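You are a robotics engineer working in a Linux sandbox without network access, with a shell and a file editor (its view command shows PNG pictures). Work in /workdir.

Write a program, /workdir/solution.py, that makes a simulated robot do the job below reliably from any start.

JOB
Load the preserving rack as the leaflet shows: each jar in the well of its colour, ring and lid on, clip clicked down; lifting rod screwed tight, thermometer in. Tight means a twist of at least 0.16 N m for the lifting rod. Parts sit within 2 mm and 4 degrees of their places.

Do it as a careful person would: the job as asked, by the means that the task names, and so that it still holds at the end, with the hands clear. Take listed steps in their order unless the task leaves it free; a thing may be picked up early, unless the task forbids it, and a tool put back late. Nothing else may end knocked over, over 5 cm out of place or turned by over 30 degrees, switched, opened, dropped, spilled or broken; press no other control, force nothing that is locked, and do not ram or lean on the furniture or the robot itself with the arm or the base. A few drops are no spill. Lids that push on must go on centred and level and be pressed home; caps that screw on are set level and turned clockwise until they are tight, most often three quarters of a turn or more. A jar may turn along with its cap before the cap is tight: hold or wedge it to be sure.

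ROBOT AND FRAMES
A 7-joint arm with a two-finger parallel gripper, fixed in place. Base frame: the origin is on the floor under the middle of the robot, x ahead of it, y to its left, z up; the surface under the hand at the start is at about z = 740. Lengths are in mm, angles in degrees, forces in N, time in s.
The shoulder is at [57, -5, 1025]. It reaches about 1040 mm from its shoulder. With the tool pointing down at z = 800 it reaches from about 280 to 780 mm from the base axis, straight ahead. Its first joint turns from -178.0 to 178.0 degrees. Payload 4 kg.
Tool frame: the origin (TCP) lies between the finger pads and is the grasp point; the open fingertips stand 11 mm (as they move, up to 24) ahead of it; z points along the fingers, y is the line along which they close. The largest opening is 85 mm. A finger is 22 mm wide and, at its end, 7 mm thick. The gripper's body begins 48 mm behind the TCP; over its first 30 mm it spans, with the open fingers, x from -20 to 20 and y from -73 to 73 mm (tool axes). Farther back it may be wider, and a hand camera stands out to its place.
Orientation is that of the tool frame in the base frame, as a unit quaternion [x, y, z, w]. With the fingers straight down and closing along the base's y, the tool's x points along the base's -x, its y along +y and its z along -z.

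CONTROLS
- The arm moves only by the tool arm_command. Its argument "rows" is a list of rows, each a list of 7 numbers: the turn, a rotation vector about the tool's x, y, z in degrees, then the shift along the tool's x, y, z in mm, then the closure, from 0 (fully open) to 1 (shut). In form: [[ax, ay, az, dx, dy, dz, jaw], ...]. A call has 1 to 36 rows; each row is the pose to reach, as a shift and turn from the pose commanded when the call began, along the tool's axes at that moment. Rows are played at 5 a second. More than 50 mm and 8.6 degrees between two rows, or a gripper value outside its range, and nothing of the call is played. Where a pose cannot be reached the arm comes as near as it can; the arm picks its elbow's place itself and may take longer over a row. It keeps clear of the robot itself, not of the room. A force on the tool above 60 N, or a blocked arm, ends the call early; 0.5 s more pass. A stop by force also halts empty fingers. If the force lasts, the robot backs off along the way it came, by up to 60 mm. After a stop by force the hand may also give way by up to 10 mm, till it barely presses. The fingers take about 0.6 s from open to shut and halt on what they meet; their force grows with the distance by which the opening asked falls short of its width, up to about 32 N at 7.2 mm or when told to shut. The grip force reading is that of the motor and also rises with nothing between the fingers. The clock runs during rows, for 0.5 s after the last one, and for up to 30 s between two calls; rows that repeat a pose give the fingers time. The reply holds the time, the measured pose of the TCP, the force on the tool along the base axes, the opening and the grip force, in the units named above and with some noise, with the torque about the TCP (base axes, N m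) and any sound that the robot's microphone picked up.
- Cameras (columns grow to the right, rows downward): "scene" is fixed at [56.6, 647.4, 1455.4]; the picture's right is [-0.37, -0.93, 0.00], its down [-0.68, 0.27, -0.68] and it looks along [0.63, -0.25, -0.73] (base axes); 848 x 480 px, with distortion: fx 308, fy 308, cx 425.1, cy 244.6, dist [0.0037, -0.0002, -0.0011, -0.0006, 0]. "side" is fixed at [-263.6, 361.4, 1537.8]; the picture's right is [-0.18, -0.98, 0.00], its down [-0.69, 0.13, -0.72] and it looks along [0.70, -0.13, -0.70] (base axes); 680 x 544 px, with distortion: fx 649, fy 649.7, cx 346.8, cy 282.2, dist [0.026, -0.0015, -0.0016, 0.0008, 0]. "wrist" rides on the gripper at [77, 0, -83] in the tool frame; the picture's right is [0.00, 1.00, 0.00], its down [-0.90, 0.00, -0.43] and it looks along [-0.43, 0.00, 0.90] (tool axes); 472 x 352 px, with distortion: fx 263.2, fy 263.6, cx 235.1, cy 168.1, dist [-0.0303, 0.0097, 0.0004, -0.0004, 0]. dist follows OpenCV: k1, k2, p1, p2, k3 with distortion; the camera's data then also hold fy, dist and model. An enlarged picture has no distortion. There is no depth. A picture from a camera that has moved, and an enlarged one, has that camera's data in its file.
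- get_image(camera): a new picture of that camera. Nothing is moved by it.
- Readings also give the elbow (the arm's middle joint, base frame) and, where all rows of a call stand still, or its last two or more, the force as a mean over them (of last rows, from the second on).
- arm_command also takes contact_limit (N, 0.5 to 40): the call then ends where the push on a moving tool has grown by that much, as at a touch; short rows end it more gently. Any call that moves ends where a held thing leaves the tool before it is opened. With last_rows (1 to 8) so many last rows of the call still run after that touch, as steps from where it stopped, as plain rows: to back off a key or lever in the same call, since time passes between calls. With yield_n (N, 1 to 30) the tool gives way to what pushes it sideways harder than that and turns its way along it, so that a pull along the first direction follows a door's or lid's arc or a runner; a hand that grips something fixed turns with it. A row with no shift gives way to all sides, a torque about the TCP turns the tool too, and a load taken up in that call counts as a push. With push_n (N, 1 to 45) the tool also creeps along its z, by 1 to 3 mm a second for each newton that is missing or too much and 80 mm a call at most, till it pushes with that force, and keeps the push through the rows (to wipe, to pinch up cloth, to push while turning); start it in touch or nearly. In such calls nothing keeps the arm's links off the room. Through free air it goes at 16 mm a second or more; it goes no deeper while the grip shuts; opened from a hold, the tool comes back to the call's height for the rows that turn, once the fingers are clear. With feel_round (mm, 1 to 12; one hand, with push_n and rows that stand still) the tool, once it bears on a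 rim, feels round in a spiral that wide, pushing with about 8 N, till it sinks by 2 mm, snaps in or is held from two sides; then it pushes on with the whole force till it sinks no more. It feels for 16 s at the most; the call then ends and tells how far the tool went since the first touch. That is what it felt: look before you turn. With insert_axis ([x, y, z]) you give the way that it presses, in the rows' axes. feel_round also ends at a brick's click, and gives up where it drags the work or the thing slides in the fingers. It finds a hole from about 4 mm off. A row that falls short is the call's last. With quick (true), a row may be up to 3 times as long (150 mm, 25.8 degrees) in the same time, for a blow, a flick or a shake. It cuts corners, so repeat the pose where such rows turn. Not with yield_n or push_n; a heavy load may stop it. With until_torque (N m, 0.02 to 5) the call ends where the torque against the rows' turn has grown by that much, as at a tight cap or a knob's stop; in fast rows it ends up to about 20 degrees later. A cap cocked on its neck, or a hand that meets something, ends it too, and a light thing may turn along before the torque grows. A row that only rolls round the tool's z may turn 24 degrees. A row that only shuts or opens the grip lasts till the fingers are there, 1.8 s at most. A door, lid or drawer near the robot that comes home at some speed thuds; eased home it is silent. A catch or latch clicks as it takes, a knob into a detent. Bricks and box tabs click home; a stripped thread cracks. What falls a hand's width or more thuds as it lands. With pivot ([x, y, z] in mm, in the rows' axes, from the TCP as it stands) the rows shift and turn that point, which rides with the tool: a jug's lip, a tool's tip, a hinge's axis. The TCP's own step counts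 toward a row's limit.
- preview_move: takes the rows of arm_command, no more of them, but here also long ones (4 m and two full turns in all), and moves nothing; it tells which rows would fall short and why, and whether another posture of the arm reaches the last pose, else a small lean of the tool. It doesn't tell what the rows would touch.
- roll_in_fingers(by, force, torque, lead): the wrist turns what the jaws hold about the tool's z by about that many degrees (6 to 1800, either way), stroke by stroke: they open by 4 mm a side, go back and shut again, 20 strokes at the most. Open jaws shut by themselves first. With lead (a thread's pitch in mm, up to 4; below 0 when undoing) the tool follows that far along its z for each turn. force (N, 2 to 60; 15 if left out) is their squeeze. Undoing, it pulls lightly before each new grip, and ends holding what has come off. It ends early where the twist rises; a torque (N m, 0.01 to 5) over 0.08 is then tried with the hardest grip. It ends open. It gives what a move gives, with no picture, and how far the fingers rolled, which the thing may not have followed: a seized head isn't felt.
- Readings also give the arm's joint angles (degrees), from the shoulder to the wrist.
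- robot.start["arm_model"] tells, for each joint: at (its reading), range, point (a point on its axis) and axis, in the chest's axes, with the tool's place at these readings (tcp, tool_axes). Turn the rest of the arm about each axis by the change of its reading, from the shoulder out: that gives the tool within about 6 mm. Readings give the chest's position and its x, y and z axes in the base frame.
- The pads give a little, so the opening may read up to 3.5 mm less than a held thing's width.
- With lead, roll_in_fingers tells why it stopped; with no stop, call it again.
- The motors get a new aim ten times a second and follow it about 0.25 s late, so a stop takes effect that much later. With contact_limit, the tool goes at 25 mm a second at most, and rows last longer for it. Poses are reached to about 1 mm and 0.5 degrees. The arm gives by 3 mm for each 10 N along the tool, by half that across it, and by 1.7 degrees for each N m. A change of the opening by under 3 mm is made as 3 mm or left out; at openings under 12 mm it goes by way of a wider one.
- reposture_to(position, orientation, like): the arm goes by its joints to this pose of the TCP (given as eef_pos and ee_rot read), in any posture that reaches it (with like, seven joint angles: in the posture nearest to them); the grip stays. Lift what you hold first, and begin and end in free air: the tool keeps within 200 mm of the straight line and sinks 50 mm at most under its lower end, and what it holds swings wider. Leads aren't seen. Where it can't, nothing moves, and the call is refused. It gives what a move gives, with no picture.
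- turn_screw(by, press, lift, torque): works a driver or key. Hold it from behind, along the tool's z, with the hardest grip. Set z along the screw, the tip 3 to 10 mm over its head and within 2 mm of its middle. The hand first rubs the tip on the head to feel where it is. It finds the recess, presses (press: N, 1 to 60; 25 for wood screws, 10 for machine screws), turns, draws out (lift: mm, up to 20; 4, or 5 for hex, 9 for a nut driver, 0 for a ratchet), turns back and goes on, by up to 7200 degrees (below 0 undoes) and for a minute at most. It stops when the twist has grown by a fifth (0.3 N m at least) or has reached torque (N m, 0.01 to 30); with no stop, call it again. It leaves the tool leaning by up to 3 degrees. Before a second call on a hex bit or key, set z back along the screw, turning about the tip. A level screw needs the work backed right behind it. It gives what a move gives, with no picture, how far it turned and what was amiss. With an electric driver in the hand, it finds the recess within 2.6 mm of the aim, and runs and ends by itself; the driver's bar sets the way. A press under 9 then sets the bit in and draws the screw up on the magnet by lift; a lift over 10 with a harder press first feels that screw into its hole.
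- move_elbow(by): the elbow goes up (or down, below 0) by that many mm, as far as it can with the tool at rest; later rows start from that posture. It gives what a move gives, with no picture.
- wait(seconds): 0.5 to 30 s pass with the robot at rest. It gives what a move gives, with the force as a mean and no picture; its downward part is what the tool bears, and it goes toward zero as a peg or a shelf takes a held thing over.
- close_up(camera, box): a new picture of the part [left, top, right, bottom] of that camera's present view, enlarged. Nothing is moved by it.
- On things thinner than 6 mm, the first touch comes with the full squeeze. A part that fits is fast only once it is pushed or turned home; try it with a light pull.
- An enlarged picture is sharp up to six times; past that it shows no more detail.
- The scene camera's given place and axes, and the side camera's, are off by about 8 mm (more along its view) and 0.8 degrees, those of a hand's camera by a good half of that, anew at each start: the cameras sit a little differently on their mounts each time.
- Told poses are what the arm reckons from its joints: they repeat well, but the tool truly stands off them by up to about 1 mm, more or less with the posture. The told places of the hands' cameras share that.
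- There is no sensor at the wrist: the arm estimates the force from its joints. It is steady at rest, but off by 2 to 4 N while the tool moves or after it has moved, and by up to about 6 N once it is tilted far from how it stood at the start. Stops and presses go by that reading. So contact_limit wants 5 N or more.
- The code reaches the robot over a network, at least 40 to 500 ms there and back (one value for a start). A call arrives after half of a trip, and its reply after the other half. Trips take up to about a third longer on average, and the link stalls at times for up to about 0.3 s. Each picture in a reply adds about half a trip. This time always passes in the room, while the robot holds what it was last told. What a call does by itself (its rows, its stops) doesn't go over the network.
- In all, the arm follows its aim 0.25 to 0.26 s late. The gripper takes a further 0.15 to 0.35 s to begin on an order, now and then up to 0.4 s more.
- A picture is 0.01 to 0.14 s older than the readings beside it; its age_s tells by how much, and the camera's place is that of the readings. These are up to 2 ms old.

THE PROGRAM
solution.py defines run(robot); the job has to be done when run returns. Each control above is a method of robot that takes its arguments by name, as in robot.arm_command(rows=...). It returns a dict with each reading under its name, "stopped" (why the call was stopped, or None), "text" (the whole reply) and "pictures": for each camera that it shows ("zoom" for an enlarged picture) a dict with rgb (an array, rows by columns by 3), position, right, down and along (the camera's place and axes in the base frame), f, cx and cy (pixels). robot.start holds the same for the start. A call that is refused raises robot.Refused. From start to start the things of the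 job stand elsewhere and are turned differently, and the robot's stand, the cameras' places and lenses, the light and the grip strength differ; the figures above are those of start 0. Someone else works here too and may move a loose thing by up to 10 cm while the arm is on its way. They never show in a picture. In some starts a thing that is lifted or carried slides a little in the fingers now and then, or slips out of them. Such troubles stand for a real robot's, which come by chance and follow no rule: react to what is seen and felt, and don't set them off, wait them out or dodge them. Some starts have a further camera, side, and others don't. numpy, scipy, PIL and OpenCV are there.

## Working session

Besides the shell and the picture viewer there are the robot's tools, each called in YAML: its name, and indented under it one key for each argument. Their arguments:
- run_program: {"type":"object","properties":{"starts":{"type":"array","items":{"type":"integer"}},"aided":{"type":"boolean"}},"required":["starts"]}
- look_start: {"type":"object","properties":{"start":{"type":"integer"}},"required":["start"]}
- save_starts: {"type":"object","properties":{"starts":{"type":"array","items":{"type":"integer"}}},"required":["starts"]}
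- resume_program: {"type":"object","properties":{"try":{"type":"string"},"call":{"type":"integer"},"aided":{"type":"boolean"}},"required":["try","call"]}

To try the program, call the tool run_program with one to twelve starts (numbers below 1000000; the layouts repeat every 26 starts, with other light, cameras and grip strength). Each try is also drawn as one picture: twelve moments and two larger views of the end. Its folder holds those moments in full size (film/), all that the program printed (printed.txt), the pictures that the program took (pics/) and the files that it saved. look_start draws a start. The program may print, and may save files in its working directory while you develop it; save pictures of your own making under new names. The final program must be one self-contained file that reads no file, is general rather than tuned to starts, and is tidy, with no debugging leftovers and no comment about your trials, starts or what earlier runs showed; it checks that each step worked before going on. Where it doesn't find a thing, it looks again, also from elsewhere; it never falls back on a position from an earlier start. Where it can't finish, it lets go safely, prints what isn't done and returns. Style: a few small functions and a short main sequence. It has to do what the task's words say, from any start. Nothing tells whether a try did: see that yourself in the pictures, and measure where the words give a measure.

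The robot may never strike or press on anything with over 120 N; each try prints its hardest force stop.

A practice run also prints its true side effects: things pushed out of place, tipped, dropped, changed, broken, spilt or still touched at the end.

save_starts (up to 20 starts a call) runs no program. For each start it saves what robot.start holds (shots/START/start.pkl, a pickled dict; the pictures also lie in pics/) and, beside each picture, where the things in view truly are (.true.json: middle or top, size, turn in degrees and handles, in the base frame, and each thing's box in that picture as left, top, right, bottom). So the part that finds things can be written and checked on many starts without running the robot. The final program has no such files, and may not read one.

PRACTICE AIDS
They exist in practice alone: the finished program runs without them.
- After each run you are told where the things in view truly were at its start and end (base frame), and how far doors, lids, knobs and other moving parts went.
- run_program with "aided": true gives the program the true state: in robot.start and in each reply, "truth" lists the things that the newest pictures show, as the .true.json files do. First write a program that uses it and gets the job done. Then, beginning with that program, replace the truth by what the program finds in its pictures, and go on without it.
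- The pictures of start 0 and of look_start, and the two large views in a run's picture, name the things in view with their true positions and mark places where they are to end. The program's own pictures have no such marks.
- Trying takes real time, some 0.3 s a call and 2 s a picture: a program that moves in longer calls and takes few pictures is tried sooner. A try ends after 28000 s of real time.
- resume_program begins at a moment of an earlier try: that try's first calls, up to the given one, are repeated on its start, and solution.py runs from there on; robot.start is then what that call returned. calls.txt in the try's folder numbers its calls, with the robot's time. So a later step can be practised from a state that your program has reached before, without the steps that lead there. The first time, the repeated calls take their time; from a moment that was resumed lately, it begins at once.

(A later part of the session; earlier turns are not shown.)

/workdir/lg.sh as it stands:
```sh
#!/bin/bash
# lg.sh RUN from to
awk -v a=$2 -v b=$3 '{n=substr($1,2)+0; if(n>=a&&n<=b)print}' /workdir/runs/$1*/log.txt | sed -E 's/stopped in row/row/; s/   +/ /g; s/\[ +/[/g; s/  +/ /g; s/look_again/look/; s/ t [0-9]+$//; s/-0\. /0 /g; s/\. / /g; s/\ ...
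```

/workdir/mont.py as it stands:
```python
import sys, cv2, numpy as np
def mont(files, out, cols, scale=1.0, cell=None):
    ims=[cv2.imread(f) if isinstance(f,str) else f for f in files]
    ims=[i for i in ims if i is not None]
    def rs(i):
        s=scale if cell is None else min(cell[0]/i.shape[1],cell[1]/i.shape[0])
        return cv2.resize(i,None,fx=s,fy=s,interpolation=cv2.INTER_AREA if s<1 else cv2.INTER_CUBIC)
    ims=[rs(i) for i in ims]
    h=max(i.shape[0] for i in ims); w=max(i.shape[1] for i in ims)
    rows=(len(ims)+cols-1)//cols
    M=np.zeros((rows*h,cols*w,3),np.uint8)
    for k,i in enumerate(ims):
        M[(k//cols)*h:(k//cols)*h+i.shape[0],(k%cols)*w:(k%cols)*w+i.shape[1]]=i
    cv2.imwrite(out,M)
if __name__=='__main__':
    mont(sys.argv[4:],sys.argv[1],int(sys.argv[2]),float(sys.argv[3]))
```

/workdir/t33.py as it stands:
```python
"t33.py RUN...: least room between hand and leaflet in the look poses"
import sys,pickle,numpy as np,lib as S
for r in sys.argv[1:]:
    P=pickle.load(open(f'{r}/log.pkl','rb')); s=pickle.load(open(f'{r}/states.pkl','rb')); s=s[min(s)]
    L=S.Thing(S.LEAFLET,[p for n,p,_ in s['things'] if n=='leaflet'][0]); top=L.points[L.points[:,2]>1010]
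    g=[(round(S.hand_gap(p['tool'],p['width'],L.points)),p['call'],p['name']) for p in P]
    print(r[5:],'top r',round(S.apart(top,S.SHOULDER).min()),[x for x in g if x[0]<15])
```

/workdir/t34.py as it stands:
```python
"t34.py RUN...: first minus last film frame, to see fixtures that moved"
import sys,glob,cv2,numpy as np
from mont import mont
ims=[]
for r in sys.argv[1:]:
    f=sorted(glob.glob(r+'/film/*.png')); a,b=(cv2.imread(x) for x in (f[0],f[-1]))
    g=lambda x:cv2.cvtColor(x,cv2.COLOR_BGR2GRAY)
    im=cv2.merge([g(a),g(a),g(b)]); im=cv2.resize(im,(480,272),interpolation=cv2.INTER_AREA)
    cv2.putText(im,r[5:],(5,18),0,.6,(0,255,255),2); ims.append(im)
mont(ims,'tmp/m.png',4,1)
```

run_program:
  starts: [73,74,75,76,77,78,79,80,81,87,95,97]

```text
start 73: the program ran to its end; ended at 1685 s after 1093 calls; force stops 0; side effects: none; picture: runs/041_start73/film.png
truly, at the start (base frame, mm): preserving rack middle [535.0, 114.0, 766.0], turned -83.0 degrees; green baby food jar middle [337.0, 91.0, 772.0], turned -77.0 degrees; rubber sealing ring middle [554.0, 395.0, 756.0], turned 4.0 degrees; glass jar lid middle [570.0, -179.0, 746.0], turned 174.0 degrees; orange baby food jar middle [434.0, 441.0, 772.0], turned 174.0 degrees; rubber sealing ring middle [561.0, 300.0, 756.0], turned 4.0 degrees; glass jar lid middle [457.0, -168.0, 746.0], turned 5.0 degrees; yellow baby food jar middle [519.0, 517.0, 772.0], turned 87.0 degrees; rubber sealing ring middle [640.0, 401.0, 756.0], turned 4.0 degrees; glass jar lid middle [545.0, -283.0, 746.0], turned -15.0 degrees; purple baby food jar middle [424.0, 331.0, 772.0], turned 130.0 degrees; rubber sealing ring middle [647.0, 306.0, 756.0], turned 4.0 degrees; glass jar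 lid middle [376.0, -299.0, 746.0], turned -179.0 degrees; preserving thermometer middle [451.0, -68.0, 752.0], turned -104.0 degrees; spring clip middle [328.0, -17.0, 748.0], turned 3.0 degrees; spring clip middle [578.0, -69.0, 748.0], turned 65.0 degrees
truly, at the end (base frame, mm): preserving rack middle [535.0, 113.0, 766.0], turned -83.0 degrees; green baby food jar middle [481.0, 153.0, 779.0], turned -71.0 degrees; rubber sealing ring middle [592.0, 73.0, 804.0], turned 97.0 degrees; glass jar lid middle [576.0, 165.0, 811.0], turned -134.0 degrees; orange baby food jar middle [493.0, 60.0, 779.0], turned 133.0 degrees; rubber sealing ring middle [475.0, 152.0, 804.0], turned -82.0 degrees; glass jar lid middle [492.0, 60.0, 811.0], turned 57.0 degrees; yellow baby food jar middle [587.0, 72.0, 779.0], turned 79.0 degrees; rubber sealing ring middle [581.0, 166.0, 804.0], turned 97.0 degrees; glass jar lid middle [587.0, 72.0, 811.0], turned 28.0 degrees; purple baby food jar middle [576.0, 165.0, 779.0], turned 88.0 degrees; rubber sealing ring middle [487.0, 60.0, 804.0], turned -82.0 degrees; glass jar lid middle [482.0, 152.0, 811.0], turned -97.0 degrees; preserving thermometer middle [619.0, 133.0, 803.0], turned -147.0 degrees; spring clip middle [481.0, 153.0, 810.0], turned -83.0 degrees; spring clip middle [493.0, 60.0, 810.0], turned -83.0 degrees
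[245] Trouble: the orange jar does not go in
[679] Trouble: the lid did not arrive

start 74: the program ran to its end; ended at 1258 s after 700 calls; force stops 0; side effects: none; picture: runs/041_start74/film.png
truly, at the start (base frame, mm): preserving rack middle [500.0, -200.0, 766.0], turned -90.0 degrees; green baby food jar middle [381.0, 185.0, 772.0], turned 127.0 degrees; rubber sealing ring middle [534.0, 132.0, 756.0], turned 5.0 degrees; glass jar lid middle [385.0, -372.0, 746.0], turned -76.0 degrees; orange baby food jar middle [321.0, -33.0, 772.0], turned 93.0 degrees; rubber sealing ring middle [542.0, 37.0, 756.0], turned 5.0 degrees; glass jar lid middle [379.0, -554.0, 746.0], turned 17.0 degrees; yellow baby food jar middle [331.0, -152.0, 772.0], turned -147.0 degrees; rubber sealing ring middle [619.0, 139.0, 756.0], turned 5.0 degrees; glass jar lid middle [553.0, -596.0, 746.0], turned -49.0 degrees; purple baby food jar middle [370.0, 54.0, 772.0], turned -111.0 degrees; rubber sealing ring middle [628.0, 45.0, 756.0], turned 5.0 degrees; glass jar lid middle [448.0, -464.0, 746.0], turned 75.0 degrees; preserving thermometer middle [652.0, -135.0, 752.0], turned 179.0 degrees; spring clip middle [519.0, -360.0, 759.0], turned -91.0 degrees; spring clip middle [586.0, -355.0, 748.0], turned -52.0 degrees
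truly, at the end (base frame, mm): preserving rack middle [500.0, -200.0, 766.0], turned -90.0 degrees; green baby food jar middle [453.0, -152.0, 779.0], turned 82.0 degrees; rubber sealing ring middle [553.0, -153.0, 804.0], turned 90.0 degrees; glass jar lid middle [454.0, -246.0, 811.0], turned -46.0 degrees; orange baby food jar middle [453.0, -246.0, 779.0], turned 62.0 degrees; rubber sealing ring middle [448.0, -153.0, 804.0], turned -90.0 degrees; glass jar lid middle [547.0, -152.0, 811.0], turned 77.0 degrees; yellow baby food jar middle [547.0, -246.0, 779.0], turned -87.0 degrees; rubber sealing ring middle [551.0, -246.0, 804.0], turned 90.0 degrees; glass jar lid middle [546.0, -245.0, 811.0], turned -19.0 degrees; purple baby food jar middle [548.0, -152.0, 779.0], turned -126.0 degrees; rubber sealing ring middle [448.0, -246.0, 804.0], turned -90.0 degrees; glass jar lid middle [453.0, -152.0, 811.0], turned 105.0 degrees; preserving thermometer middle [588.0, -199.0, 803.0], turned 179.0 degrees; spring clip middle [453.0, -246.0, 810.0], turned -90.0 degrees; spring clip middle [453.0, -152.0, 810.0], turned 90.0 degrees

start 75: the program ran to its end; ended at 1245 s after 741 calls; force stops 0; side effects: none; picture: runs/041_start75/film.png
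truly, at the start (base frame, mm): preserving rack middle [486.0, 282.0, 766.0], turned -46.0 degrees; green baby food jar middle [137.0, 411.0, 772.0], turned 140.0 degrees; rubber sealing ring middle [323.0, 532.0, 756.0], turned 32.0 degrees; glass jar lid middle [655.0, -88.0, 746.0], turned -4.0 degrees; orange baby food jar middle [219.0, 313.0, 772.0], turned 84.0 degrees; rubber sealing ring middle [374.0, 452.0, 756.0], turned 32.0 degrees; glass jar lid middle [571.0, -52.0, 746.0], turned 132.0 degrees; yellow baby food jar middle [377.0, 152.0, 772.0], turned -159.0 degrees; rubber sealing ring middle [396.0, 578.0, 756.0], turned 32.0 degrees; glass jar lid middle [583.0, 146.0, 746.0], turned 30.0 degrees; purple baby food jar middle [233.0, 464.0, 772.0], turned -129.0 degrees; rubber sealing ring middle [446.0, 498.0, 756.0], turned 32.0 degrees; glass jar lid middle [728.0, 23.0, 746.0], turned -55.0 degrees; preserving thermometer middle [881.0, 61.0, 752.0], turned -69.0 degrees; spring clip middle [688.0, 126.0, 748.0], turned -142.0 degrees; spring clip middle [499.0, 44.0, 748.0], turned -25.0 degrees
truly, at the end (base frame, mm): preserving rack middle [486.0, 282.0, 766.0], turned -46.0 degrees; green baby food jar middle [419.0, 283.0, 779.0], turned 108.0 degrees; rubber sealing ring middle [492.0, 352.0, 804.0], turned 134.0 degrees; glass jar lid middle [487.0, 349.0, 811.0], turned 70.0 degrees; orange baby food jar middle [484.0, 215.0, 779.0], turned 38.0 degrees; rubber sealing ring middle [479.0, 211.0, 804.0], turned -45.0 degrees; glass jar lid middle [484.0, 214.0, 811.0], turned 176.0 degrees; yellow baby food jar middle [553.0, 281.0, 779.0], turned -101.0 degrees; rubber sealing ring middle [556.0, 284.0, 804.0], turned 134.0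 degrees; glass jar lid middle [419.0, 282.0, 811.0], turned 74.0 degrees; purple baby food jar middle [488.0, 349.0, 779.0], turned -160.0 degrees; rubber sealing ring middle [415.0, 279.0, 804.0], turned -45.0 degrees; glass jar lid middle [552.0, 281.0, 811.0], turned -11.0 degrees; preserving thermometer middle [550.0, 342.0, 803.0], turned 45.0 degrees; spring clip middle [484.0, 215.0, 810.0], turned 134.0 degrees; spring clip middle [419.0, 283.0, 810.0], turned 133.0 degrees

start 76: the program ran to its end; ended at 1575 s after 999 calls; force stops 0; side effects: none; picture: runs/041_start76/film.png
truly, at the start (base frame, mm): preserving rack middle [513.0, 325.0, 766.0], turned 55.0 degrees; green baby food jar middle [132.0, 541.0, 772.0], turned 55.0 degrees; rubber sealing ring middle [265.0, 558.0, 756.0], turned 45.0 degrees; glass jar lid middle [474.0, 105.0, 746.0], turned 169.0 degrees; orange baby food jar middle [214.0, 302.0, 772.0], turned 83.0 degrees; rubber sealing ring middle [333.0, 491.0, 756.0], turned 45.0 degrees; glass jar lid middle [528.0, 43.0, 746.0], turned -132.0 degrees; yellow baby food jar middle [295.0, 410.0, 772.0], turned -157.0 degrees; rubber sealing ring middle [326.0, 619.0, 756.0], turned 45.0 degrees; glass jar lid middle [298.0, 257.0, 746.0], turned -120.0 degrees; purple baby food jar middle [165.0, 424.0, 772.0], turned 118.0 degrees; rubber sealing ring middle [393.0, 551.0, 756.0], turned 45.0 degrees; glass jar lid middle [656.0, 3.0, 746.0], turned 49.0 degrees; preserving thermometer middle [605.0, -66.0, 752.0], turned -142.0 degrees; spring clip middle [580.0, 130.0, 748.0], turned 57.0 degrees; spring clip middle [891.0, 156.0, 748.0], turned 47.0 degrees
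truly, at the end (base frame, mm): preserving rack middle [513.0, 325.0, 766.0], turned 55.0 degrees; green baby food jar middle [524.0, 259.0, 779.0], turned 5.0 degrees; rubber sealing ring middle [443.0, 316.0, 804.0], turned -125.0 degrees; glass jar lid middle [524.0, 259.0, 811.0], turned 179.0 degrees; orange baby food jar middle [579.0, 336.0, 779.0], turned 48.0 degrees; rubber sealing ring middle [528.0, 255.0, 804.0], turned 55.0 degrees; glass jar lid middle [447.0, 314.0, 811.0], turned -107.0 degrees; yellow baby food jar middle [502.0, 389.0, 779.0], turned 168.0 degrees; rubber sealing ring middle [498.0, 392.0, 804.0], turned -125.0 degrees; glass jar lid middle [579.0, 336.0, 811.0], turned -140.0 degrees; purple baby food jar middle [447.0, 314.0, 779.0], turned 83.0 degrees; rubber sealing ring middle [583.0, 333.0, 804.0], turned 55.0 degrees; glass jar lid middle [501.0, 390.0, 811.0], turned 88.0 degrees; preserving thermometer middle [441.0, 375.0, 803.0], turned 40.0 degrees; spring clip middle [579.0, 336.0, 810.0], turned 55.0 degrees; spring clip middle [502.0, 389.0, 810.0], turned 55.0 degrees
[305] Trouble: the clip is not where it should be
[697] Trouble: the hand met something at the clip

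start 77: the program ran to its end; ended at 1476 s after 775 calls; force stops 0; side effects: none; picture: runs/041_start77/film.png
truly, at the start (base frame, mm): preserving rack middle [503.0, -153.0, 766.0], turned -91.0 degrees; green baby food jar middle [382.0, 109.0, 772.0], turned 26.0 degrees; rubber sealing ring middle [567.0, 139.0, 756.0], turned -15.0 degrees; glass jar lid middle [338.0, -151.0, 746.0], turned -66.0 degrees; orange baby food jar middle [334.0, 5.0, 772.0], turned 107.0 degrees; rubber sealing ring middle [543.0, 47.0, 756.0], turned -15.0 degrees; glass jar lid middle [431.0, -541.0, 746.0], turned -24.0 degrees; yellow baby food jar middle [390.0, 215.0, 772.0], turned -129.0 degrees; rubber sealing ring middle [650.0, 116.0, 756.0], turned -15.0 degrees; glass jar lid middle [327.0, -337.0, 746.0], turned -42.0 degrees; purple baby food jar middle [433.0, 16.0, 772.0], turned 162.0 degrees; rubber sealing ring middle [626.0, 25.0, 756.0], turned -15.0 degrees; glass jar lid middle [498.0, -417.0, 746.0], turned 42.0 degrees; preserving thermometer middle [439.0, -313.0, 752.0], turned 101.0 degrees; spring clip middle [512.0, -514.0, 748.0], turned 102.0 degrees; spring clip middle [406.0, -444.0, 748.0], turned 69.0 degrees
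truly, at the end (base frame, mm): preserving rack middle [503.0, -153.0, 766.0], turned -91.0 degrees; green baby food jar middle [456.0, -105.0, 779.0], turned -5.0 degrees; rubber sealing ring middle [555.0, -107.0, 804.0], turned 89.0 degrees; glass jar lid middle [454.0, -198.0, 811.0], turned -52.0 degrees; orange baby food jar middle [455.0, -198.0, 779.0], turned 76.0 degrees; rubber sealing ring middle [451.0, -104.0, 804.0], turned -91.0 degrees; glass jar lid middle [548.0, -199.0, 811.0], turned 20.0 degrees; yellow baby food jar middle [549.0, -200.0, 779.0], turned -130.0 degrees; rubber sealing ring middle [554.0, -200.0, 804.0], turned 89.0 degrees; glass jar lid middle [456.0, -105.0, 811.0], turned 17.0 degrees; purple baby food jar middle [550.0, -107.0, 779.0], turned 161.0 degrees; rubber sealing ring middle [449.0, -197.0, 804.0], turned -90.0 degrees; glass jar lid middle [549.0, -107.0, 811.0], turned 86.0 degrees; preserving thermometer middle [592.0, -154.0, 803.0], turned -170.0 degrees; spring clip middle [549.0, -200.0, 810.0], turned 90.0 degrees; spring clip middle [456.0, -105.0, 810.0], turned 90.0 degrees

start 78: the program ran to its end; ended at 1728 s after 863 calls; force stops 0; side effects: none; picture: runs/041_start78/film.png
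truly, at the start (base frame, mm): preserving rack middle [580.0, 321.0, 766.0], turned -135.0 degrees; green baby food jar middle [394.0, 202.0, 772.0], turned -27.0 degrees; rubber sealing ring middle [360.0, 507.0, 756.0], turned 45.0 degrees; glass jar lid middle [801.0, -76.0, 746.0], turned -119.0 degrees; orange baby food jar middle [347.0, 367.0, 772.0], turned -107.0 degrees; rubber sealing ring middle [427.0, 440.0, 756.0], turned 45.0 degrees; glass jar lid middle [491.0, 163.0, 746.0], turned 41.0 degrees; yellow baby food jar middle [224.0, 386.0, 772.0], turned -76.0 degrees; rubber sealing ring middle [421.0, 568.0, 756.0], turned 45.0 degrees; glass jar lid middle [600.0, 61.0, 746.0], turned 22.0 degrees; purple baby food jar middle [235.0, 531.0, 772.0], turned 174.0 degrees; rubber sealing ring middle [488.0, 501.0, 756.0], turned 45.0 degrees; glass jar lid middle [691.0, -48.0, 746.0], turned -134.0 degrees; preserving thermometer middle [995.0, 109.0, 752.0], turned 42.0 degrees; spring clip middle [864.0, 33.0, 748.0], turned -69.0 degrees; spring clip middle [675.0, 171.0, 748.0], turned 86.0 degrees
truly, at the end (base frame, mm): preserving rack middle [580.0, 321.0, 766.0], turned -135.0 degrees; green baby food jar middle [580.0, 388.0, 779.0], turned -42.0 degrees; rubber sealing ring middle [651.0, 316.0, 804.0], turned 45.0 degrees; glass jar lid middle [646.0, 321.0, 811.0], turned -89.0 degrees; orange baby food jar middle [513.0, 321.0, 779.0], turned -122.0 degrees; rubber sealing ring middle [509.0, 324.0, 804.0], turned -135.0 degrees; glass jar lid middle [512.0, 321.0, 811.0], turned 55.0 degrees; yellow baby food jar middle [580.0, 254.0, 779.0], turned -131.0 degrees; rubber sealing ring middle [583.0, 251.0, 804.0], turned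 44.0 degrees; glass jar lid middle [579.0, 255.0, 811.0], turned 37.0 degrees; purple baby food jar middle [646.0, 320.0, 779.0], turned 130.0 degrees; rubber sealing ring middle [576.0, 392.0, 804.0], turned -135.0 degrees; glass jar lid middle [581.0, 387.0, 811.0], turned -104.0 degrees; preserving thermometer middle [643.0, 257.0, 803.0], turned 18.0 degrees; spring clip middle [513.0, 321.0, 810.0], turned 45.0 degrees; spring clip middle [580.0, 388.0, 810.0], turned -135.0 degrees
[202] Trouble: the fingers missed the yellow jar

start 79: the program ran to its end; ended at 2698 s after 2072 calls; force stops 0; side effects: none; picture: runs/041_start79/film.png
truly, at the start (base frame, mm): preserving rack middle [580.0, 70.0, 766.0], turned 178.0 degrees; green baby food jar middle [467.0, 353.0, 772.0], turned 9.0 degrees; rubber sealing ring middle [568.0, 353.0, 756.0], turned 12.0 degrees; glass jar lid middle [419.0, -178.0, 746.0], turned -49.0 degrees; orange baby food jar middle [427.0, 222.0, 772.0], turned 8.0 degrees; rubber sealing ring middle [588.0, 260.0, 756.0], turned 12.0 degrees; glass jar lid middle [513.0, -268.0, 746.0], turned -103.0 degrees; yellow baby food jar middle [346.0, 356.0, 772.0], turned -59.0 degrees; rubber sealing ring middle [652.0, 371.0, 756.0], turned 12.0 degrees; glass jar lid middle [479.0, -84.0, 746.0], turned -90.0 degrees; purple baby food jar middle [393.0, -88.0, 772.0], turned 156.0 degrees; rubber sealing ring middle [672.0, 279.0, 756.0], turned 12.0 degrees; glass jar lid middle [643.0, -411.0, 746.0], turned -28.0 degrees; preserving thermometer middle [641.0, -118.0, 752.0], turned -140.0 degrees; spring clip middle [386.0, 108.0, 748.0], turned -62.0 degrees; spring clip middle [719.0, -116.0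, 748.0], turned 92.0 degrees
truly, at the end (base frame, mm): preserving rack middle [581.0, 70.0, 766.0], turned 179.0 degrees; green baby food jar middle [629.0, 116.0, 779.0], turned -8.0 degrees; rubber sealing ring middle [625.0, 17.0, 804.0], turned -1.0 degrees; glass jar lid middle [534.0, 119.0, 811.0], turned -6.0 degrees; orange baby food jar middle [535.0, 119.0, 779.0], turned 6.0 degrees; rubber sealing ring middle [535.0, 125.0, 804.0], turned 179.0 degrees; glass jar lid middle [625.0, 23.0, 811.0], turned -59.0 degrees; yellow baby food jar middle [532.0, 25.0, 779.0], turned -135.0 degrees; rubber sealing ring middle [531.0, 19.0, 804.0], turned -1.0 degrees; glass jar lid middle [629.0, 116.0, 811.0], turned -61.0 degrees; purple baby food jar middle [625.0, 22.0, 779.0], turned -102.0 degrees; rubber sealing ring middle [629.0, 122.0, 804.0], turned 179.0 degrees; glass jar lid middle [531.0, 24.0, 811.0], turned 17.0 degrees; preserving thermometer middle [578.0, -17.0, 803.0], turned -156.0 degrees; spring clip middle [625.0, 22.0, 810.0], turned 178.0 degrees; spring clip middle [532.0, 25.0, 810.0], turned 178.0 degrees
[162] Trouble: the purple jar did not arrive
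[297] Trouble: the purple jar is not where it should be
[531] Trouble: the purple jar is not where it should be
[793] Trouble: the purple jar is not where it should be
[1060] Trouble: the fingers missed the purple jar
[1355] Trouble: the clip did not come up
[1697] Trouble: the fingers missed the clip

start 80: the program ran to its end; ended at 1797 s after 1082 calls; force stops 0; side effects: none; picture: runs/041_start80/film.png
truly, at the start (base frame, mm): preserving rack middle [481.0, 263.0, 766.0], turned -46.0 degrees; green baby food jar middle [301.0, 217.0, 772.0], turned 169.0 degrees; rubber sealing ring middle [327.0, 526.0, 756.0], turned 27.0 degrees; glass jar lid middle [710.0, 104.0, 746.0], turned -72.0 degrees; orange baby food jar middle [176.0, 388.0, 772.0], turned -86.0 degrees; rubber sealing ring middle [369.0, 441.0, 756.0], turned 27.0 degrees; glass jar lid middle [621.0, 48.0, 746.0], turned 45.0 degrees; yellow baby food jar middle [215.0, 592.0, 772.0], turned 10.0 degrees; rubber sealing ring middle [404.0, 565.0, 756.0], turned 27.0 degrees; glass jar lid middle [568.0, 109.0, 746.0], turned -146.0 degrees; purple baby food jar middle [253.0, 318.0, 772.0], turned -134.0 degrees; rubber sealing ring middle [446.0, 480.0, 756.0], turned 27.0 degrees; glass jar lid middle [400.0, 113.0, 746.0], turned -110.0 degrees; preserving thermometer middle [781.0, 25.0, 752.0], turned 155.0 degrees; spring clip middle [880.0, 287.0, 748.0], turned -52.0 degrees; spring clip middle [676.0, -24.0, 748.0], turned -105.0 degrees
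truly, at the end (base frame, mm): preserving rack middle [481.0, 263.0, 766.0], turned -46.0 degrees; green baby food jar middle [414.0, 264.0, 779.0], turned -165.0 degrees; rubber sealing ring middle [485.0, 332.0, 804.0], turned 134.0 degrees; glass jar lid middle [547.0, 261.0, 811.0], turned -59.0 degrees; orange baby food jar middle [480.0, 196.0, 779.0], turned -147.0 degrees; rubber sealing ring middle [476.0, 193.0, 804.0], turned -46.0 degrees; glass jar lid middle [481.0, 328.0, 811.0], turned 90.0 degrees; yellow baby food jar middle [548.0, 262.0, 779.0], turned 9.0 degrees; rubber sealing ring middle [552.0, 265.0, 804.0], turned 134.0 degrees; glass jar lid middle [413.0, 264.0, 811.0], turned -103.0 degrees; purple baby food jar middle [482.0, 329.0, 779.0], turned -146.0 degrees; rubber sealing ring middle [410.0, 261.0, 804.0], turned -46.0 degrees; glass jar lid middle [479.0, 195.0, 811.0], turned -97.0 degrees; preserving thermometer middle [545.0, 324.0, 803.0], turned -125.0 degrees; spring clip middle [480.0, 196.0, 810.0], turned -47.0 degrees; spring clip middle [414.0, 264.0, 810.0], turned 134.0 degrees
[160] Trouble: the purple jar did not come up
[291] Trouble: the hand met something at the green jar
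[501] Trouble: the lid did not come up

start 81: the program ran to its end; ended at 1402 s after 800 calls; force stops 0; side effects: none; picture: runs/041_start81/film.png
truly, at the start (base frame, mm): preserving rack middle [601.0, 247.0, 766.0], turned -45.0 degrees; green baby food jar middle [278.0, 500.0, 772.0], turned -107.0 degrees; rubber sealing ring middle [451.0, 475.0, 756.0], turned 44.0 degrees; glass jar lid middle [435.0, 164.0, 746.0], turned -132.0 degrees; orange baby food jar middle [333.0, 271.0, 772.0], turned -33.0 degrees; rubber sealing ring middle [517.0, 406.0, 756.0], turned 44.0 degrees; glass jar lid middle [743.0, -121.0, 746.0], turned 74.0 degrees; yellow baby food jar middle [238.0, 407.0, 772.0], turned -94.0 degrees; rubber sealing ring middle [513.0, 534.0, 756.0], turned 44.0 degrees; glass jar lid middle [579.0, -27.0, 746.0], turned -29.0 degrees; purple baby food jar middle [432.0, 378.0, 772.0], turned -136.0 degrees; rubber sealing ring middle [579.0, 466.0, 756.0], turned 44.0 degrees; glass jar lid middle [828.0, -50.0, 746.0], turned 97.0 degrees; preserving thermometer middle [765.0, 60.0, 752.0], turned -107.0 degrees; spring clip middle [785.0, 206.0, 748.0], turned 125.0 degrees; spring clip middle [501.0, 97.0, 748.0], turned 2.0 degrees
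truly, at the end (base frame, mm): preserving rack middle [601.0, 247.0, 766.0], turned -45.0 degrees; green baby food jar middle [534.0, 248.0, 779.0], turned -137.0 degrees; rubber sealing ring middle [604.0, 318.0, 804.0], turned 135.0 degrees; glass jar lid middle [602.0, 181.0, 811.0], turned -131.0 degrees; orange baby food jar middle [602.0, 181.0, 779.0], turned -63.0 degrees; rubber sealing ring middle [598.0, 178.0, 804.0], turned -44.0 degrees; glass jar lid middle [601.0, 315.0, 811.0], turned 118.0 degrees; yellow baby food jar middle [667.0, 248.0, 779.0], turned -79.0 degrees; rubber sealing ring middle [671.0, 253.0, 804.0], turned 136.0 degrees; glass jar lid middle [534.0, 247.0, 811.0], turned 2.0 degrees; purple baby food jar middle [601.0, 314.0, 779.0], turned -151.0 degrees; rubber sealing ring middle [530.0, 244.0, 804.0], turned -44.0 degrees; glass jar lid middle [667.0, 249.0, 811.0], turned 127.0 degrees; preserving thermometer middle [663.0, 308.0, 803.0], turned 44.0 degrees; spring clip middle [667.0, 248.0, 810.0], turned 135.0 degrees; spring clip middle [534.0, 248.0, 810.0], turned -45.0 degrees
[513] Trouble: the fingers missed the clip

start 87: the program ran to its end; ended at 1305 s after 743 calls; force stops 0; side effects: none; picture: runs/041_start87/film.png
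truly, at the start (base frame, mm): preserving rack middle [493.0, -128.0, 766.0], turned -91.0 degrees; green baby food jar middle [380.0, 299.0, 772.0], turned -175.0 degrees; rubber sealing ring middle [535.0, 170.0, 756.0], turned 5.0 degrees; glass jar lid middle [431.0, -298.0, 746.0], turned -168.0 degrees; orange baby food jar middle [439.0, 92.0, 772.0], turned -25.0 degrees; rubber sealing ring middle [543.0, 76.0, 756.0], turned 5.0 degrees; glass jar lid middle [326.0, -222.0, 746.0], turned 126.0 degrees; yellow baby food jar middle [358.0, 137.0, 772.0], turned -1.0 degrees; rubber sealing ring middle [621.0, 177.0, 756.0], turned 5.0 degrees; glass jar lid middle [391.0, -491.0, 746.0], turned -140.0 degrees; purple baby food jar middle [441.0, 211.0, 772.0], turned 90.0 degrees; rubber sealing ring middle [629.0, 83.0, 756.0], turned 5.0 degrees; glass jar lid middle [795.0, -320.0, 746.0], turned 11.0 degrees; preserving thermometer middle [646.0, -215.0, 752.0], turned 146.0 degrees; spring clip middle [328.0, -28.0, 748.0], turned 78.0 degrees; spring clip middle [489.0, -484.0, 748.0], turned -51.0 degrees
truly, at the end (base frame, mm): preserving rack middle [493.0, -128.0, 766.0], turned -91.0 degrees; green baby food jar middle [447.0, -80.0, 779.0], turned 123.0 degrees; rubber sealing ring middle [544.0, -175.0, 804.0], turned 89.0 degrees; glass jar lid middle [446.0, -79.0, 811.0], turned -139.0 degrees; orange baby food jar middle [444.0, -173.0, 779.0], turned -71.0 degrees; rubber sealing ring middle [440.0, -79.0, 804.0], turned -90.0 degrees; glass jar lid middle [444.0, -172.0, 811.0], turned 155.0 degrees; yellow baby food jar middle [538.0, -175.0, 779.0], turned -3.0 degrees; rubber sealing ring middle [545.0, -82.0, 804.0], turned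 89.0 degrees; glass jar lid middle [540.0, -81.0, 811.0], turned -82.0 degrees; purple baby food jar middle [540.0, -81.0, 779.0], turned 58.0 degrees; rubber sealing ring middle [439.0, -173.0, 804.0], turned -91.0 degrees; glass jar lid middle [538.0, -175.0, 811.0], turned 10.0 degrees; preserving thermometer middle [581.0, -129.0, 803.0], turned -171.0 degrees; spring clip middle [540.0, -81.0, 810.0], turned 88.0 degrees; spring clip middle [444.0, -173.0, 810.0], turned -91.0 degrees

start 95: the program ran to its end; ended at 1434 s after 905 calls; force stops 0; side effects: none; picture: runs/041_start95/film.png
truly, at the start (base frame, mm): preserving rack middle [519.0, -163.0, 766.0], turned -89.0 degrees; green baby food jar middle [390.0, 107.0, 772.0], turned 86.0 degrees; rubber sealing ring middle [530.0, 107.0, 756.0], turned 1.0 degrees; glass jar lid middle [357.0, -549.0, 746.0], turned 82.0 degrees; orange baby food jar middle [340.0, 22.0, 772.0], turned 69.0 degrees; rubber sealing ring middle [532.0, 12.0, 756.0], turned 1.0 degrees; glass jar lid middle [293.0, -295.0, 746.0], turned 115.0 degrees; yellow baby food jar middle [459.0, 228.0, 772.0], turned 72.0 degrees; rubber sealing ring middle [616.0, 109.0, 756.0], turned 1.0 degrees; glass jar lid middle [469.0, -608.0, 746.0], turned 162.0 degrees; purple baby food jar middle [748.0, 136.0, 772.0], turned 130.0 degrees; rubber sealing ring middle [618.0, 14.0, 756.0], turned 1.0 degrees; glass jar lid middle [612.0, -359.0, 746.0], turned -87.0 degrees; preserving thermometer middle [674.0, -621.0, 752.0], turned -10.0 degrees; spring clip middle [345.0, -79.0, 748.0], turned -53.0 degrees; spring clip middle [559.0, -498.0, 748.0], turned 118.0 degrees
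truly, at the end (base frame, mm): preserving rack middle [520.0, -163.0, 766.0], turned -89.0 degrees; green baby food jar middle [471.0, -117.0, 779.0], turned 56.0 degrees; rubber sealing ring middle [571.0, -115.0, 804.0], turned 91.0 degrees; glass jar lid middle [471.0, -117.0, 811.0], turned 142.0 degrees; orange baby food jar middle [472.0, -210.0, 779.0], turned 39.0 degrees; rubber sealing ring middle [465.0, -117.0, 804.0], turned -89.0 degrees; glass jar lid middle [472.0, -209.0, 811.0], turned 141.0 degrees; yellow baby food jar middle [567.0, -209.0, 779.0], turned 72.0 degrees; rubber sealing ring middle [572.0, -209.0, 804.0], turned 90.0 degrees; glass jar lid middle [567.0, -209.0, 811.0], turned -152.0 degrees; purple baby food jar middle [566.0, -115.0, 779.0], turned 101.0 degrees; rubber sealing ring middle [467.0, -209.0, 804.0], turned -90.0 degrees; glass jar lid middle [566.0, -115.0, 811.0], turned -57.0 degrees; preserving thermometer middle [609.0, -162.0, 803.0], turned 146.0 degrees; spring clip middle [471.0, -117.0, 810.0], turned 91.0 degrees; spring clip middle [567.0, -209.0, 810.0], turned 91.0 degrees
[282] Trouble: the hand met something at the lid

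start 97: the program ran to its end; ended at 1572 s after 1026 calls; force stops 1, the hardest at 60 N; side effects: none; picture: runs/041_start97/film.png
truly, at the start (base frame, mm): preserving rack middle [460.0, 232.0, 766.0], turned -91.0 degrees; green baby food jar middle [363.0, 705.0, 772.0], turned -72.0 degrees; rubber sealing ring middle [465.0, 522.0, 756.0], turned 0.0 degrees; glass jar lid middle [286.0, 142.0, 746.0], turned -155.0 degrees; orange baby food jar middle [286.0, 396.0, 772.0], turned 87.0 degrees; rubber sealing ring middle [465.0, 427.0, 756.0], turned 0.0 degrees; glass jar lid middle [302.0, 27.0, 746.0], turned -96.0 degrees; yellow baby food jar middle [372.0, 530.0, 772.0], turned -4.0 degrees; rubber sealing ring middle [551.0, 521.0, 756.0], turned 0.0 degrees; glass jar lid middle [518.0, 80.0, 746.0], turned 179.0 degrees; purple baby food jar middle [370.0, 443.0, 772.0], turned 156.0 degrees; rubber sealing ring middle [551.0, 426.0, 756.0], turned 0.0 degrees; glass jar lid middle [483.0, -59.0, 746.0], turned 81.0 degrees; preserving thermometer middle [421.0, -164.0, 752.0], turned -102.0 degrees; spring clip middle [274.0, -157.0, 748.0], turned -69.0 degrees; spring clip middle [281.0, 301.0, 748.0], turned -152.0 degrees
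truly, at the end (base frame, mm): preserving rack middle [460.0, 232.0, 766.0], turned -91.0 degrees; green baby food jar middle [413.0, 278.0, 779.0], turned -102.0 degrees; rubber sealing ring middle [513.0, 277.0, 804.0], turned 89.0 degrees; glass jar lid middle [411.0, 183.0, 811.0], turned -155.0 degrees; orange baby food jar middle [412.0, 184.0, 779.0], turned 57.0 degrees; rubber sealing ring middle [407.0, 184.0, 804.0], turned -90.0 degrees; glass jar lid middle [506.0, 182.0, 811.0], turned -156.0 degrees; yellow baby food jar middle [506.0, 183.0, 779.0], turned -34.0 degrees; rubber sealing ring middle [512.0, 183.0, 804.0], turned 90.0 degrees; glass jar lid middle [508.0, 277.0, 811.0], turned -136.0 degrees; purple baby food jar middle [508.0, 277.0, 779.0], turned 96.0 degrees; rubber sealing ring middle [407.0, 278.0, 804.0], turned -91.0 degrees; glass jar lid middle [413.0, 277.0, 811.0], turned 126.0 degrees; preserving thermometer middle [549.0, 231.0, 803.0], turned -72.0 degrees; spring clip middle [508.0, 277.0, 810.0], turned -91.0 degrees; spring clip middle [412.0, 184.0, 810.0], turned -90.0 degrees
[548] Trouble: the fingers missed the clip
[858] Trouble: the thermometer did not stay upright
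```

```bash
cd /workdir; for r in runs/041_*; do echo $r tight $(grep -c "rose to the torque" $r/log.txt) snaps $(grep -c snap $r/log.txt) previews $(grep -c "preview (row" $r/log.txt) $(tail -1 $r/log.txt); done; python t33.py runs/041_start*; python t34.py runs/041_start*
```

```text
runs/041_start73 tight 1 snaps 4 previews 0 [1093] real 1674.0427250862122
runs/041_start74 tight 1 snaps 4 previews 0 [700] real 1187.1782486438751
runs/041_start75 tight 1 snaps 4 previews 0 [741] real 1215.7311568260193
runs/041_start76 tight 1 snaps 4 previews 0 [999] real 1608.53013920784
runs/041_start77 tight 1 snaps 4 previews 0 [775] real 1323.5901010036469
runs/041_start78 tight 1 snaps 4 previews 0 [863] real 1465.9508173465729
runs/041_start79 tight 1 snaps 4 previews 0 [2072] real 2499.5738389492035
runs/041_start80 tight 1 snaps 4 previews 0 [1082] real 1789.9132294654846
runs/041_start81 tight 1 snaps 4 previews 0 [800] real 1315.1683657169342
runs/041_start87 tight 1 snaps 4 previews 0 [743] real 1246.9445762634277
runs/041_start95 tight 1 snaps 4 previews 0 [905] real 1504.9720413684845
runs/041_start97 tight 1 snaps 4 previews 0 [1026] real 1473.9821543693542
041_start73 top r 803 []
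041_start74 top r 800 []
041_start75 top r 884 []
041_start76 top r 865 []
041_start77 top r 837 []
041_start78 top r 911 []
041_start79 top r 854 []
041_start80 top r 888 []
041_start81 top r 928 []
041_start87 top r 808 []
041_start95 top r 759 []
041_start97 top r 720 [(11, 781, 'look_again'), (12, 997, 'look_again')]
```

View /workdir/tmp/m.png

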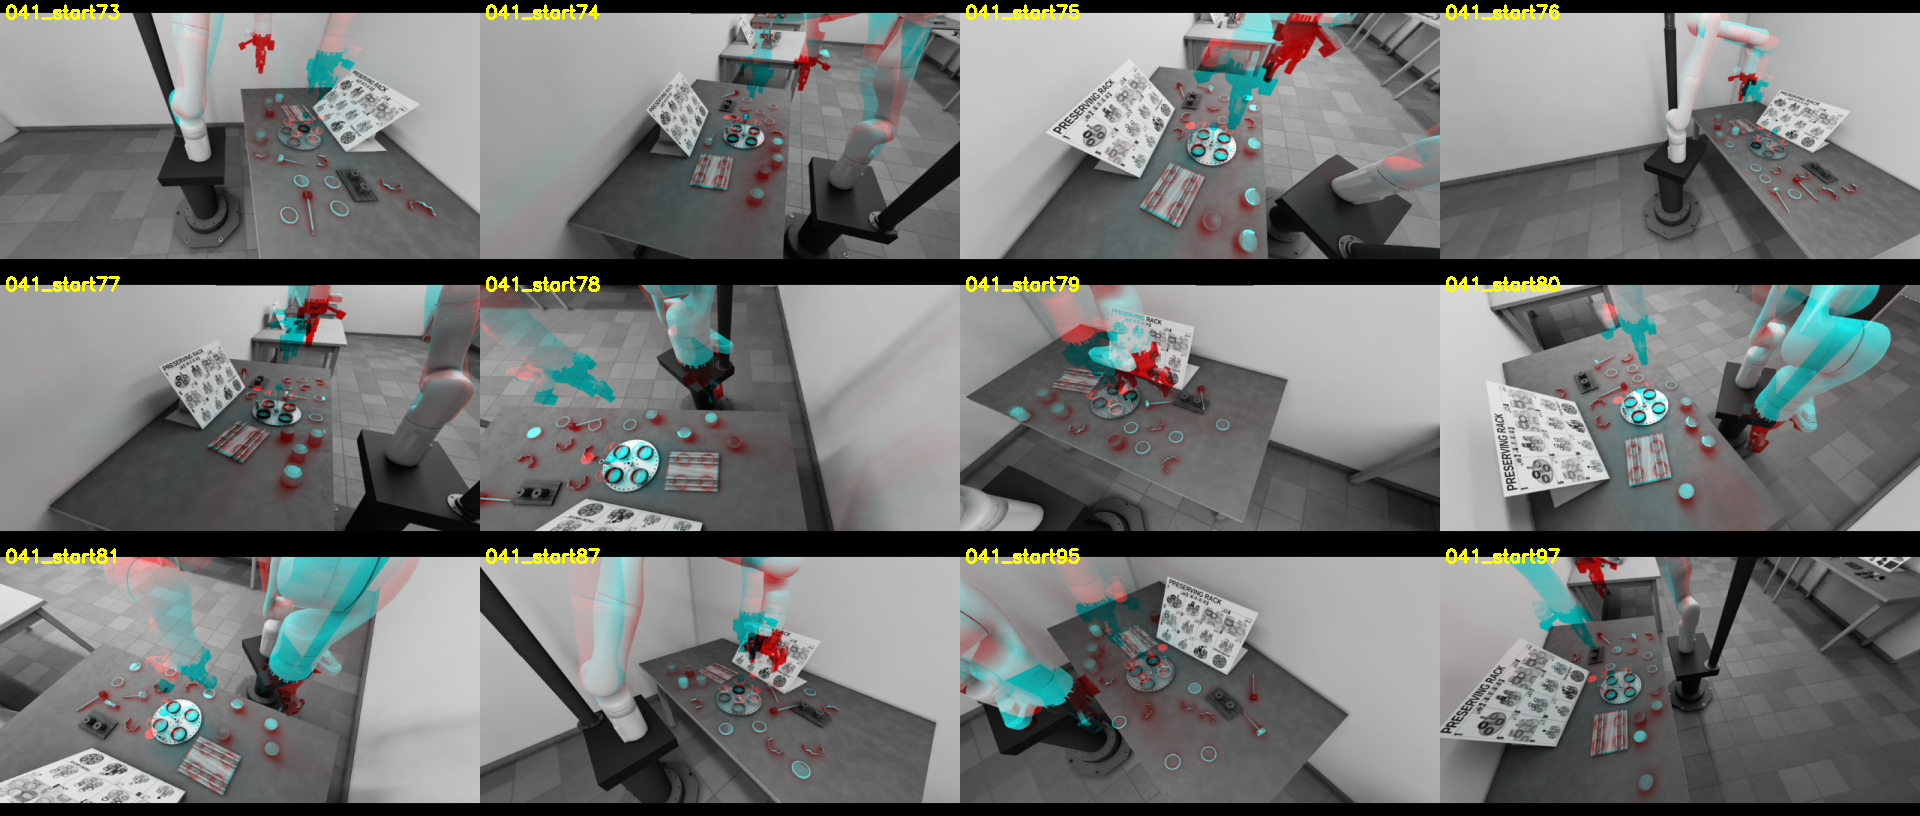

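```bash
cd /workdir; ./lg.sh 041_start97 820 1026 | grep -v check_load | cut -c1-200
```

```text
[824] width 6.0
[829] arm_ [526.3, -263.0, 772.9] F [-0.5, 1.2, 1.2] w 6.0 row 2: TOUCH 
[829] lower [536 -29 773 -1 15 -85] err [-0.2 0.1 -0.3] [0.3 0 -0.2]
[831] approach thermometer polar [530 -25 768 -45 1 -91] open 58 cost 0.0
[835] look #129 thermometer m 0.86 d [0 0 0] [0 0 0.4] [535.2 -234.1 760.6] yaw 64.2 tilt 80.0 
[840] width 41.2
[845] arm_ [587.1, -231.7, 856.7] F [1.5, 0.9, 0.7] w 41.2 row 1: TOUCH 
[845] lower [576 -24 857 28 -21 -126] err [-0.5 -0.7 0 ] [-0.4 -0.1 0.1]
[848] regauge #130 thermometer m 1.00 d [0 -0.2 0 ] [0.2 -0.2 -0.2] [593.1 -227.6 859.2] yaw 45.2 tilt 0.2 
[852] rackcheck #131 n 41 plain 1.00
[855] arm_ [550.0, 224.4, 873.5] F [0.1, 1.7, -0.5] w 41.2 row 3: TOUCH 
[855] lower [539 25 864 34 -6 -100] err [0.1 0.8 9.7] [0.1 -0.4 -0.3]
[858] !! Trouble: the thermometer did not stay upright
[862] repo [470.0, 186.3, 1029.9] F [-0.7, 2.1, 0.2] w 0.0 [22.5, 20.4, -2.4, 84.3, 0.7, 75.3, -0.7]
[885] repo [316.2, 369.4, 1029.7] F [-0.6, 2.0, 1.1] w 0.0 [54.0, 20.3, -1.4, 84.5, 0.3, 75.3, 0.0]
[977] found 0 9s therm 586,169,761:0.87 
[977] approach thermometer polar [555 15 774 0 0 -83] open 18 cost 0.0
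[981] look #160 thermometer m 0.66 d [0.9 0 0 ] [0 0 0] [586 169.3 760.6] yaw 111.4 tilt 80.0 
[981] look #160 thermometer m 0.86 d [-0.4 -0.1 0 ] [0 0 -0.1] [586.3 168.9 760.6] yaw 111.4 tilt 80.0 
[986] width 5.6
[991] arm_ [586.6, -256.7, 774.8] F [-0.7, 4.0, 1.7] w 5.6 row 2: TOUCH 
[991] lower [585 -26 773 -1 15 -84] err [0.4 -0.2 1.6] [-0.1 0.1 0 ]
[993] approach thermometer polar [580 -22 768 -45 1 -91] open 58 cost 0.0
[997] look #161 thermometer m 0.86 d [-0.9 -2.6 0 ] [0 0 -0.3] [595.9 -229.6 760.6] yaw 66.6 tilt 80.0 
[1002] width 41.2
[1007] arm_ [484.1, -221.8, 855.7] F [-0.8, 0.5, 0.8] w 41.2 row 1: TOUCH 
[1007] lower [478 -28 856 34 -10 -107] err [0.2 -0.6 -0.2] [-0.3 0 -0.1]
[1010] regauge #162 thermometer m 0.98 d [0 -0.1 0 ] [0.1 0 -0.1] [488.3 -217.2 859.8] yaw 60.1 tilt 0.4 
[1014] rackcheck #163 n 68 plain 0.96
[1017] arm_ [551.0, 225.7, 862.7] F [-0.8, 0.7, 2.4] w 41.2 row 3: TOUCH 
[1017] lower [540 25 862 35 3 -85] err [0.1 0.8 0.3] [-0.2 -0.2 -0.1]
[1026] repo [485.0, 149.6, 1029.6] F [-1.2, 2.0, 1.8] w 57.6 [19.7, 20.3, 0.3, 84.5, 0.2, 75.1, -0.3]
[1026] real 1473.9821543693542
```

```bash
cd /workdir; ./lg.sh 041_start79 150 1230 | grep -v "check_load\|repo" | cut -c1-170
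```

```text
[151] cast [-0.04, 0.0, 0.04] correction [7 1.3 -1.3] [-0.11, 0.42, -0.36]
[151] rack [580.6 70.6 740 ] yaw -91.6 tilt 0.0 m 0.81 v0 
[151] leaflet [762.3 45.8 740 ] yaw -0.8 tilt 0.0 m 0.98 v4 
[151] ring board [620.6 317.8 740 ] yaw 102.4 tilt 0.0 m 0.96 v5 
[151] stand [706.1 -238.8 740 ] yaw 90.1 tilt 0.0 m 0.89 v4 
[151] lid [644.3 -409.7 740 ] yaw 0.0 tilt 0.0 m 0.97 v4 
[151] clip [402.6 -301.5 748 ] yaw 168.7 tilt 90.0 m 0.97 v3 
[151] clip [386.8 108.7 748 ] yaw -62.4 tilt 90.0 m 0.94 v4 
[151] clip [719.4 -115.5 748 ] yaw 92.0 tilt 90.0 m 0.93 v5 
[151] clip [528.8 -171.6 748 ] yaw -29.0 tilt 90.0 m 0.93 v3 
[151] lid [480 -83.1 740 ] yaw -0.0 tilt 0.0 m 0.92 v6 
[151] lid [420.2 -177.2 740 ] yaw 0.0 tilt 0.0 m 0.88 v4 
[151] orange jar [427.2 222.8 740 ] yaw 0.0 tilt 0.0 m 0.86 v5 
[151] lid [514.4 -266.9 740 ] yaw 0.0 tilt 0.0 m 0.85 v4 
[151] ring [651.4 377.9 755 ] yaw -76.5 tilt 0.0 m 0.84 v4 
[151] ring [567.4 359.4 755 ] yaw -77.3 tilt 0.0 m 0.83 v4 
[151] green jar [467.8 353.2 740 ] yaw 0.0 tilt 0.0 m 0.82 v4 
[151] thermometer [610 -78.1 760.6] yaw 129.7 tilt 80.0 m 0.81 v3 
[151] ring [587.9 266.6 755 ] yaw -77.5 tilt 0.0 m 0.81 v5 
[151] yellow jar [347 357 740] yaw 0.0 tilt 0.0 m 0.80 v3 
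[151] ring [671.9 285.2 755 ] yaw -80.2 tilt 0.0 m 0.80 v3 
[151] lifting rod [792 -246.3 755.8] yaw 30.8 tilt 84.5 m 0.78 v4 
[151] purple jar [393.5 -86.8 740 ] yaw -0.0 tilt 0.0 m 0.70 v3 
[151] STEP 0 seat_jar purple
[151] approach purple jar polar [345 -15 792 0 0 -0] open 74 cost 0.0
[155] look #36 purple jar m 0.51 d [-0.1 -0.1 0 ] [0 0 0] [393.4 -86.9 740 ] yaw -0.0 tilt 0.0 
[155] look #36 purple jar m 0.58 d [0 0 0] [0 0 -0] [393.4 -86.9 740 ] yaw -0.0 tilt 0.0 
[160] width 52.8
[162] arm_ [545.7, -31.0, 869.8] F [1.6, -0.2, 0.8] w 0.0 row 7: the held thing left the tool 
[162] !! Trouble: the purple jar did not arrive
[273] found 0 219s yello 347,357,740:0.80 LACK purple jar
[293] found 1 (0, 9, 20, 40, 68) 35s purpl 508,-46,764:0.42 
[293] approach purple jar polar [495 -4 786 -1 21 -158] open 73 cost 1.4
[297] look #68 purple jar m 0.22 d [1 -0.3 0 ] [0 0 0.5] [509.3 -45.6 764.5] yaw 16.1 tilt 79.6 
[297] look #68 purple jar m 0.48 d [0.9 -0.3 0 ] [0 0 0.8] [509.2 -45.6 764.5] yaw 16.3 tilt 79.6 
[297] !! Trouble: the purple jar is not where it should be
[408] found 0 159s ring 651,378,755:0.79 LACK purple jar
[428] found 1 (0, 9, 20, 40, 68) 10s LACK purple jar
[527] found 1 3s purpl 509,-45,764:0.42 
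[527] approach purple jar polar [495 -4 787 -7 19 -160] open 73 cost 1.0
[531] look #124 purple jar m 0.24 d [0.5 0.2 0 ] [0 0 -0.6] [509.6 -45.2 764 ] yaw 15.7 tilt 77.8 
[531] look #124 purple jar m 0.48 d [0 0 0] [0 0 0.1] [509.2 -45.5 764 ] yaw 16.4 tilt 77.8 
[531] !! Trouble: the purple jar is not where it should be
[642] found 0 124s ring 651,378,755:0.79 ring 588,266,755:0.79 LACK purple jar
[662] found 1 (0, 9, 20, 40, 68) 9s LACK purple jar
[769] found 1 3s LACK purple jar
[789] found 2 (0, 9, 20, 40, 68) 9s purpl 508,-45,763:0.34 
[789] approach purple jar polar [496 -4 783 6 24 -156] open 73 cost 1.8
[793] look #187 purple jar m 0.07 d [0.4 -0.7 0 ] [0 0 1] [508.4 -45.6 763.4] yaw 16.4 tilt 81.5 
[793] look #187 purple jar m 0.39 d [0.5 -0.4 0 ] [0 0 1.2] [508.5 -45.4 763.4] yaw 16.6 tilt 81.5 
[793] !! Trouble: the purple jar is not where it should be
[904] found 0 71s yello 347,357,740:0.78 ring 588,267,755:0.74 LACK purple jar
[924] found 1 (0, 9, 20, 40, 68) 8s LACK purple jar
[1031] found 1 4s LACK purple jar
[1051] found 2 (0, 9, 20, 40, 68) 9s purpl 530,-40,740:0.33 
[1051] approach purple jar polar [472 -5 792 0 0 5] open 74 cost 0.0
[1055] look #250 purple jar m 0.29 d [-0.3 -0.2 0 ] [0 0 0] [529.9 -39.9 740 ] yaw 0.0 tilt 0.0 
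[1055] look #250 purple jar m 0.34 d [-0.2 -0.1 0 ] [0 0 -0] [529.8 -40 740 ] yaw -0.0 tilt 0.0 
[1060] !! Trouble: the fingers missed the purple jar
[1163] found 0 79s yello 347,357,740:0.79 ring 588,267,755:0.78 ring 672,285,755:0.78 ring 567,359,755:0.78 lifti 793,-246,756:0.78 LACK purple jar
[1183] found 1 (0, 9, 20, 40, 68) 9s purpl 510,-56,765:0.50 
[1183] approach purple jar polar [484 -7 776 15 2 6] open 73 cost 1.2
[1187] look #280 purple jar m 0.44 d [0.1 -0.4 0 ] [0 0 0.5] [510.3 -56.2 765.2] yaw -1.3 tilt 88.0 
[1187] look #280 purple jar m 0.46 d [-0.1 0.2 0 ] [0 0 -0.4] [510.2 -56 765.2] yaw -1.7 tilt 88.0 
[1192] width 49.6
[1197] arm_ [522.6, -387.6, 777.1] F [0.3, 0.8, -0.1] w 49.6 row 2: TOUCH 
[1197] lower [603 -40 777 -1 -15 87] err [0.3 -0.7 -0.1] [0 0.1 -0.1]
[1199] approach purple jar polar [608 -38 780 -35 3 -95] open 73 cost 1.8
[1203] look #281 purple jar m 0.49 d [1.4 -0.5 0 ] [0 0 0.4] [505.6 -411.1 765.2] yaw -38.9 tilt 88.0 
[1208] width 52.8
[1213] arm_ [493.6, -417.7, 792.2] F [5.5, 3.0, 1.7] w 52.8 row 2: TOUCH 
[1213] lower [602 -44 790 51 -13 -104] err [0.5 0.2 1.9] [-0.2 -0.2 0 ]
[1215] approach purple jar polar [605 -43 792 0 0 -2] open 74 cost 0.0
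[1219] look #282 purple jar m 0.61 d [1 0.6 0 ] [0 0 0] [505.3 -410.1 740 ] yaw 2.2 tilt 0.0 
[1224] width 53.6
[1228] rackcheck #283 n 138 plain 0.91
```

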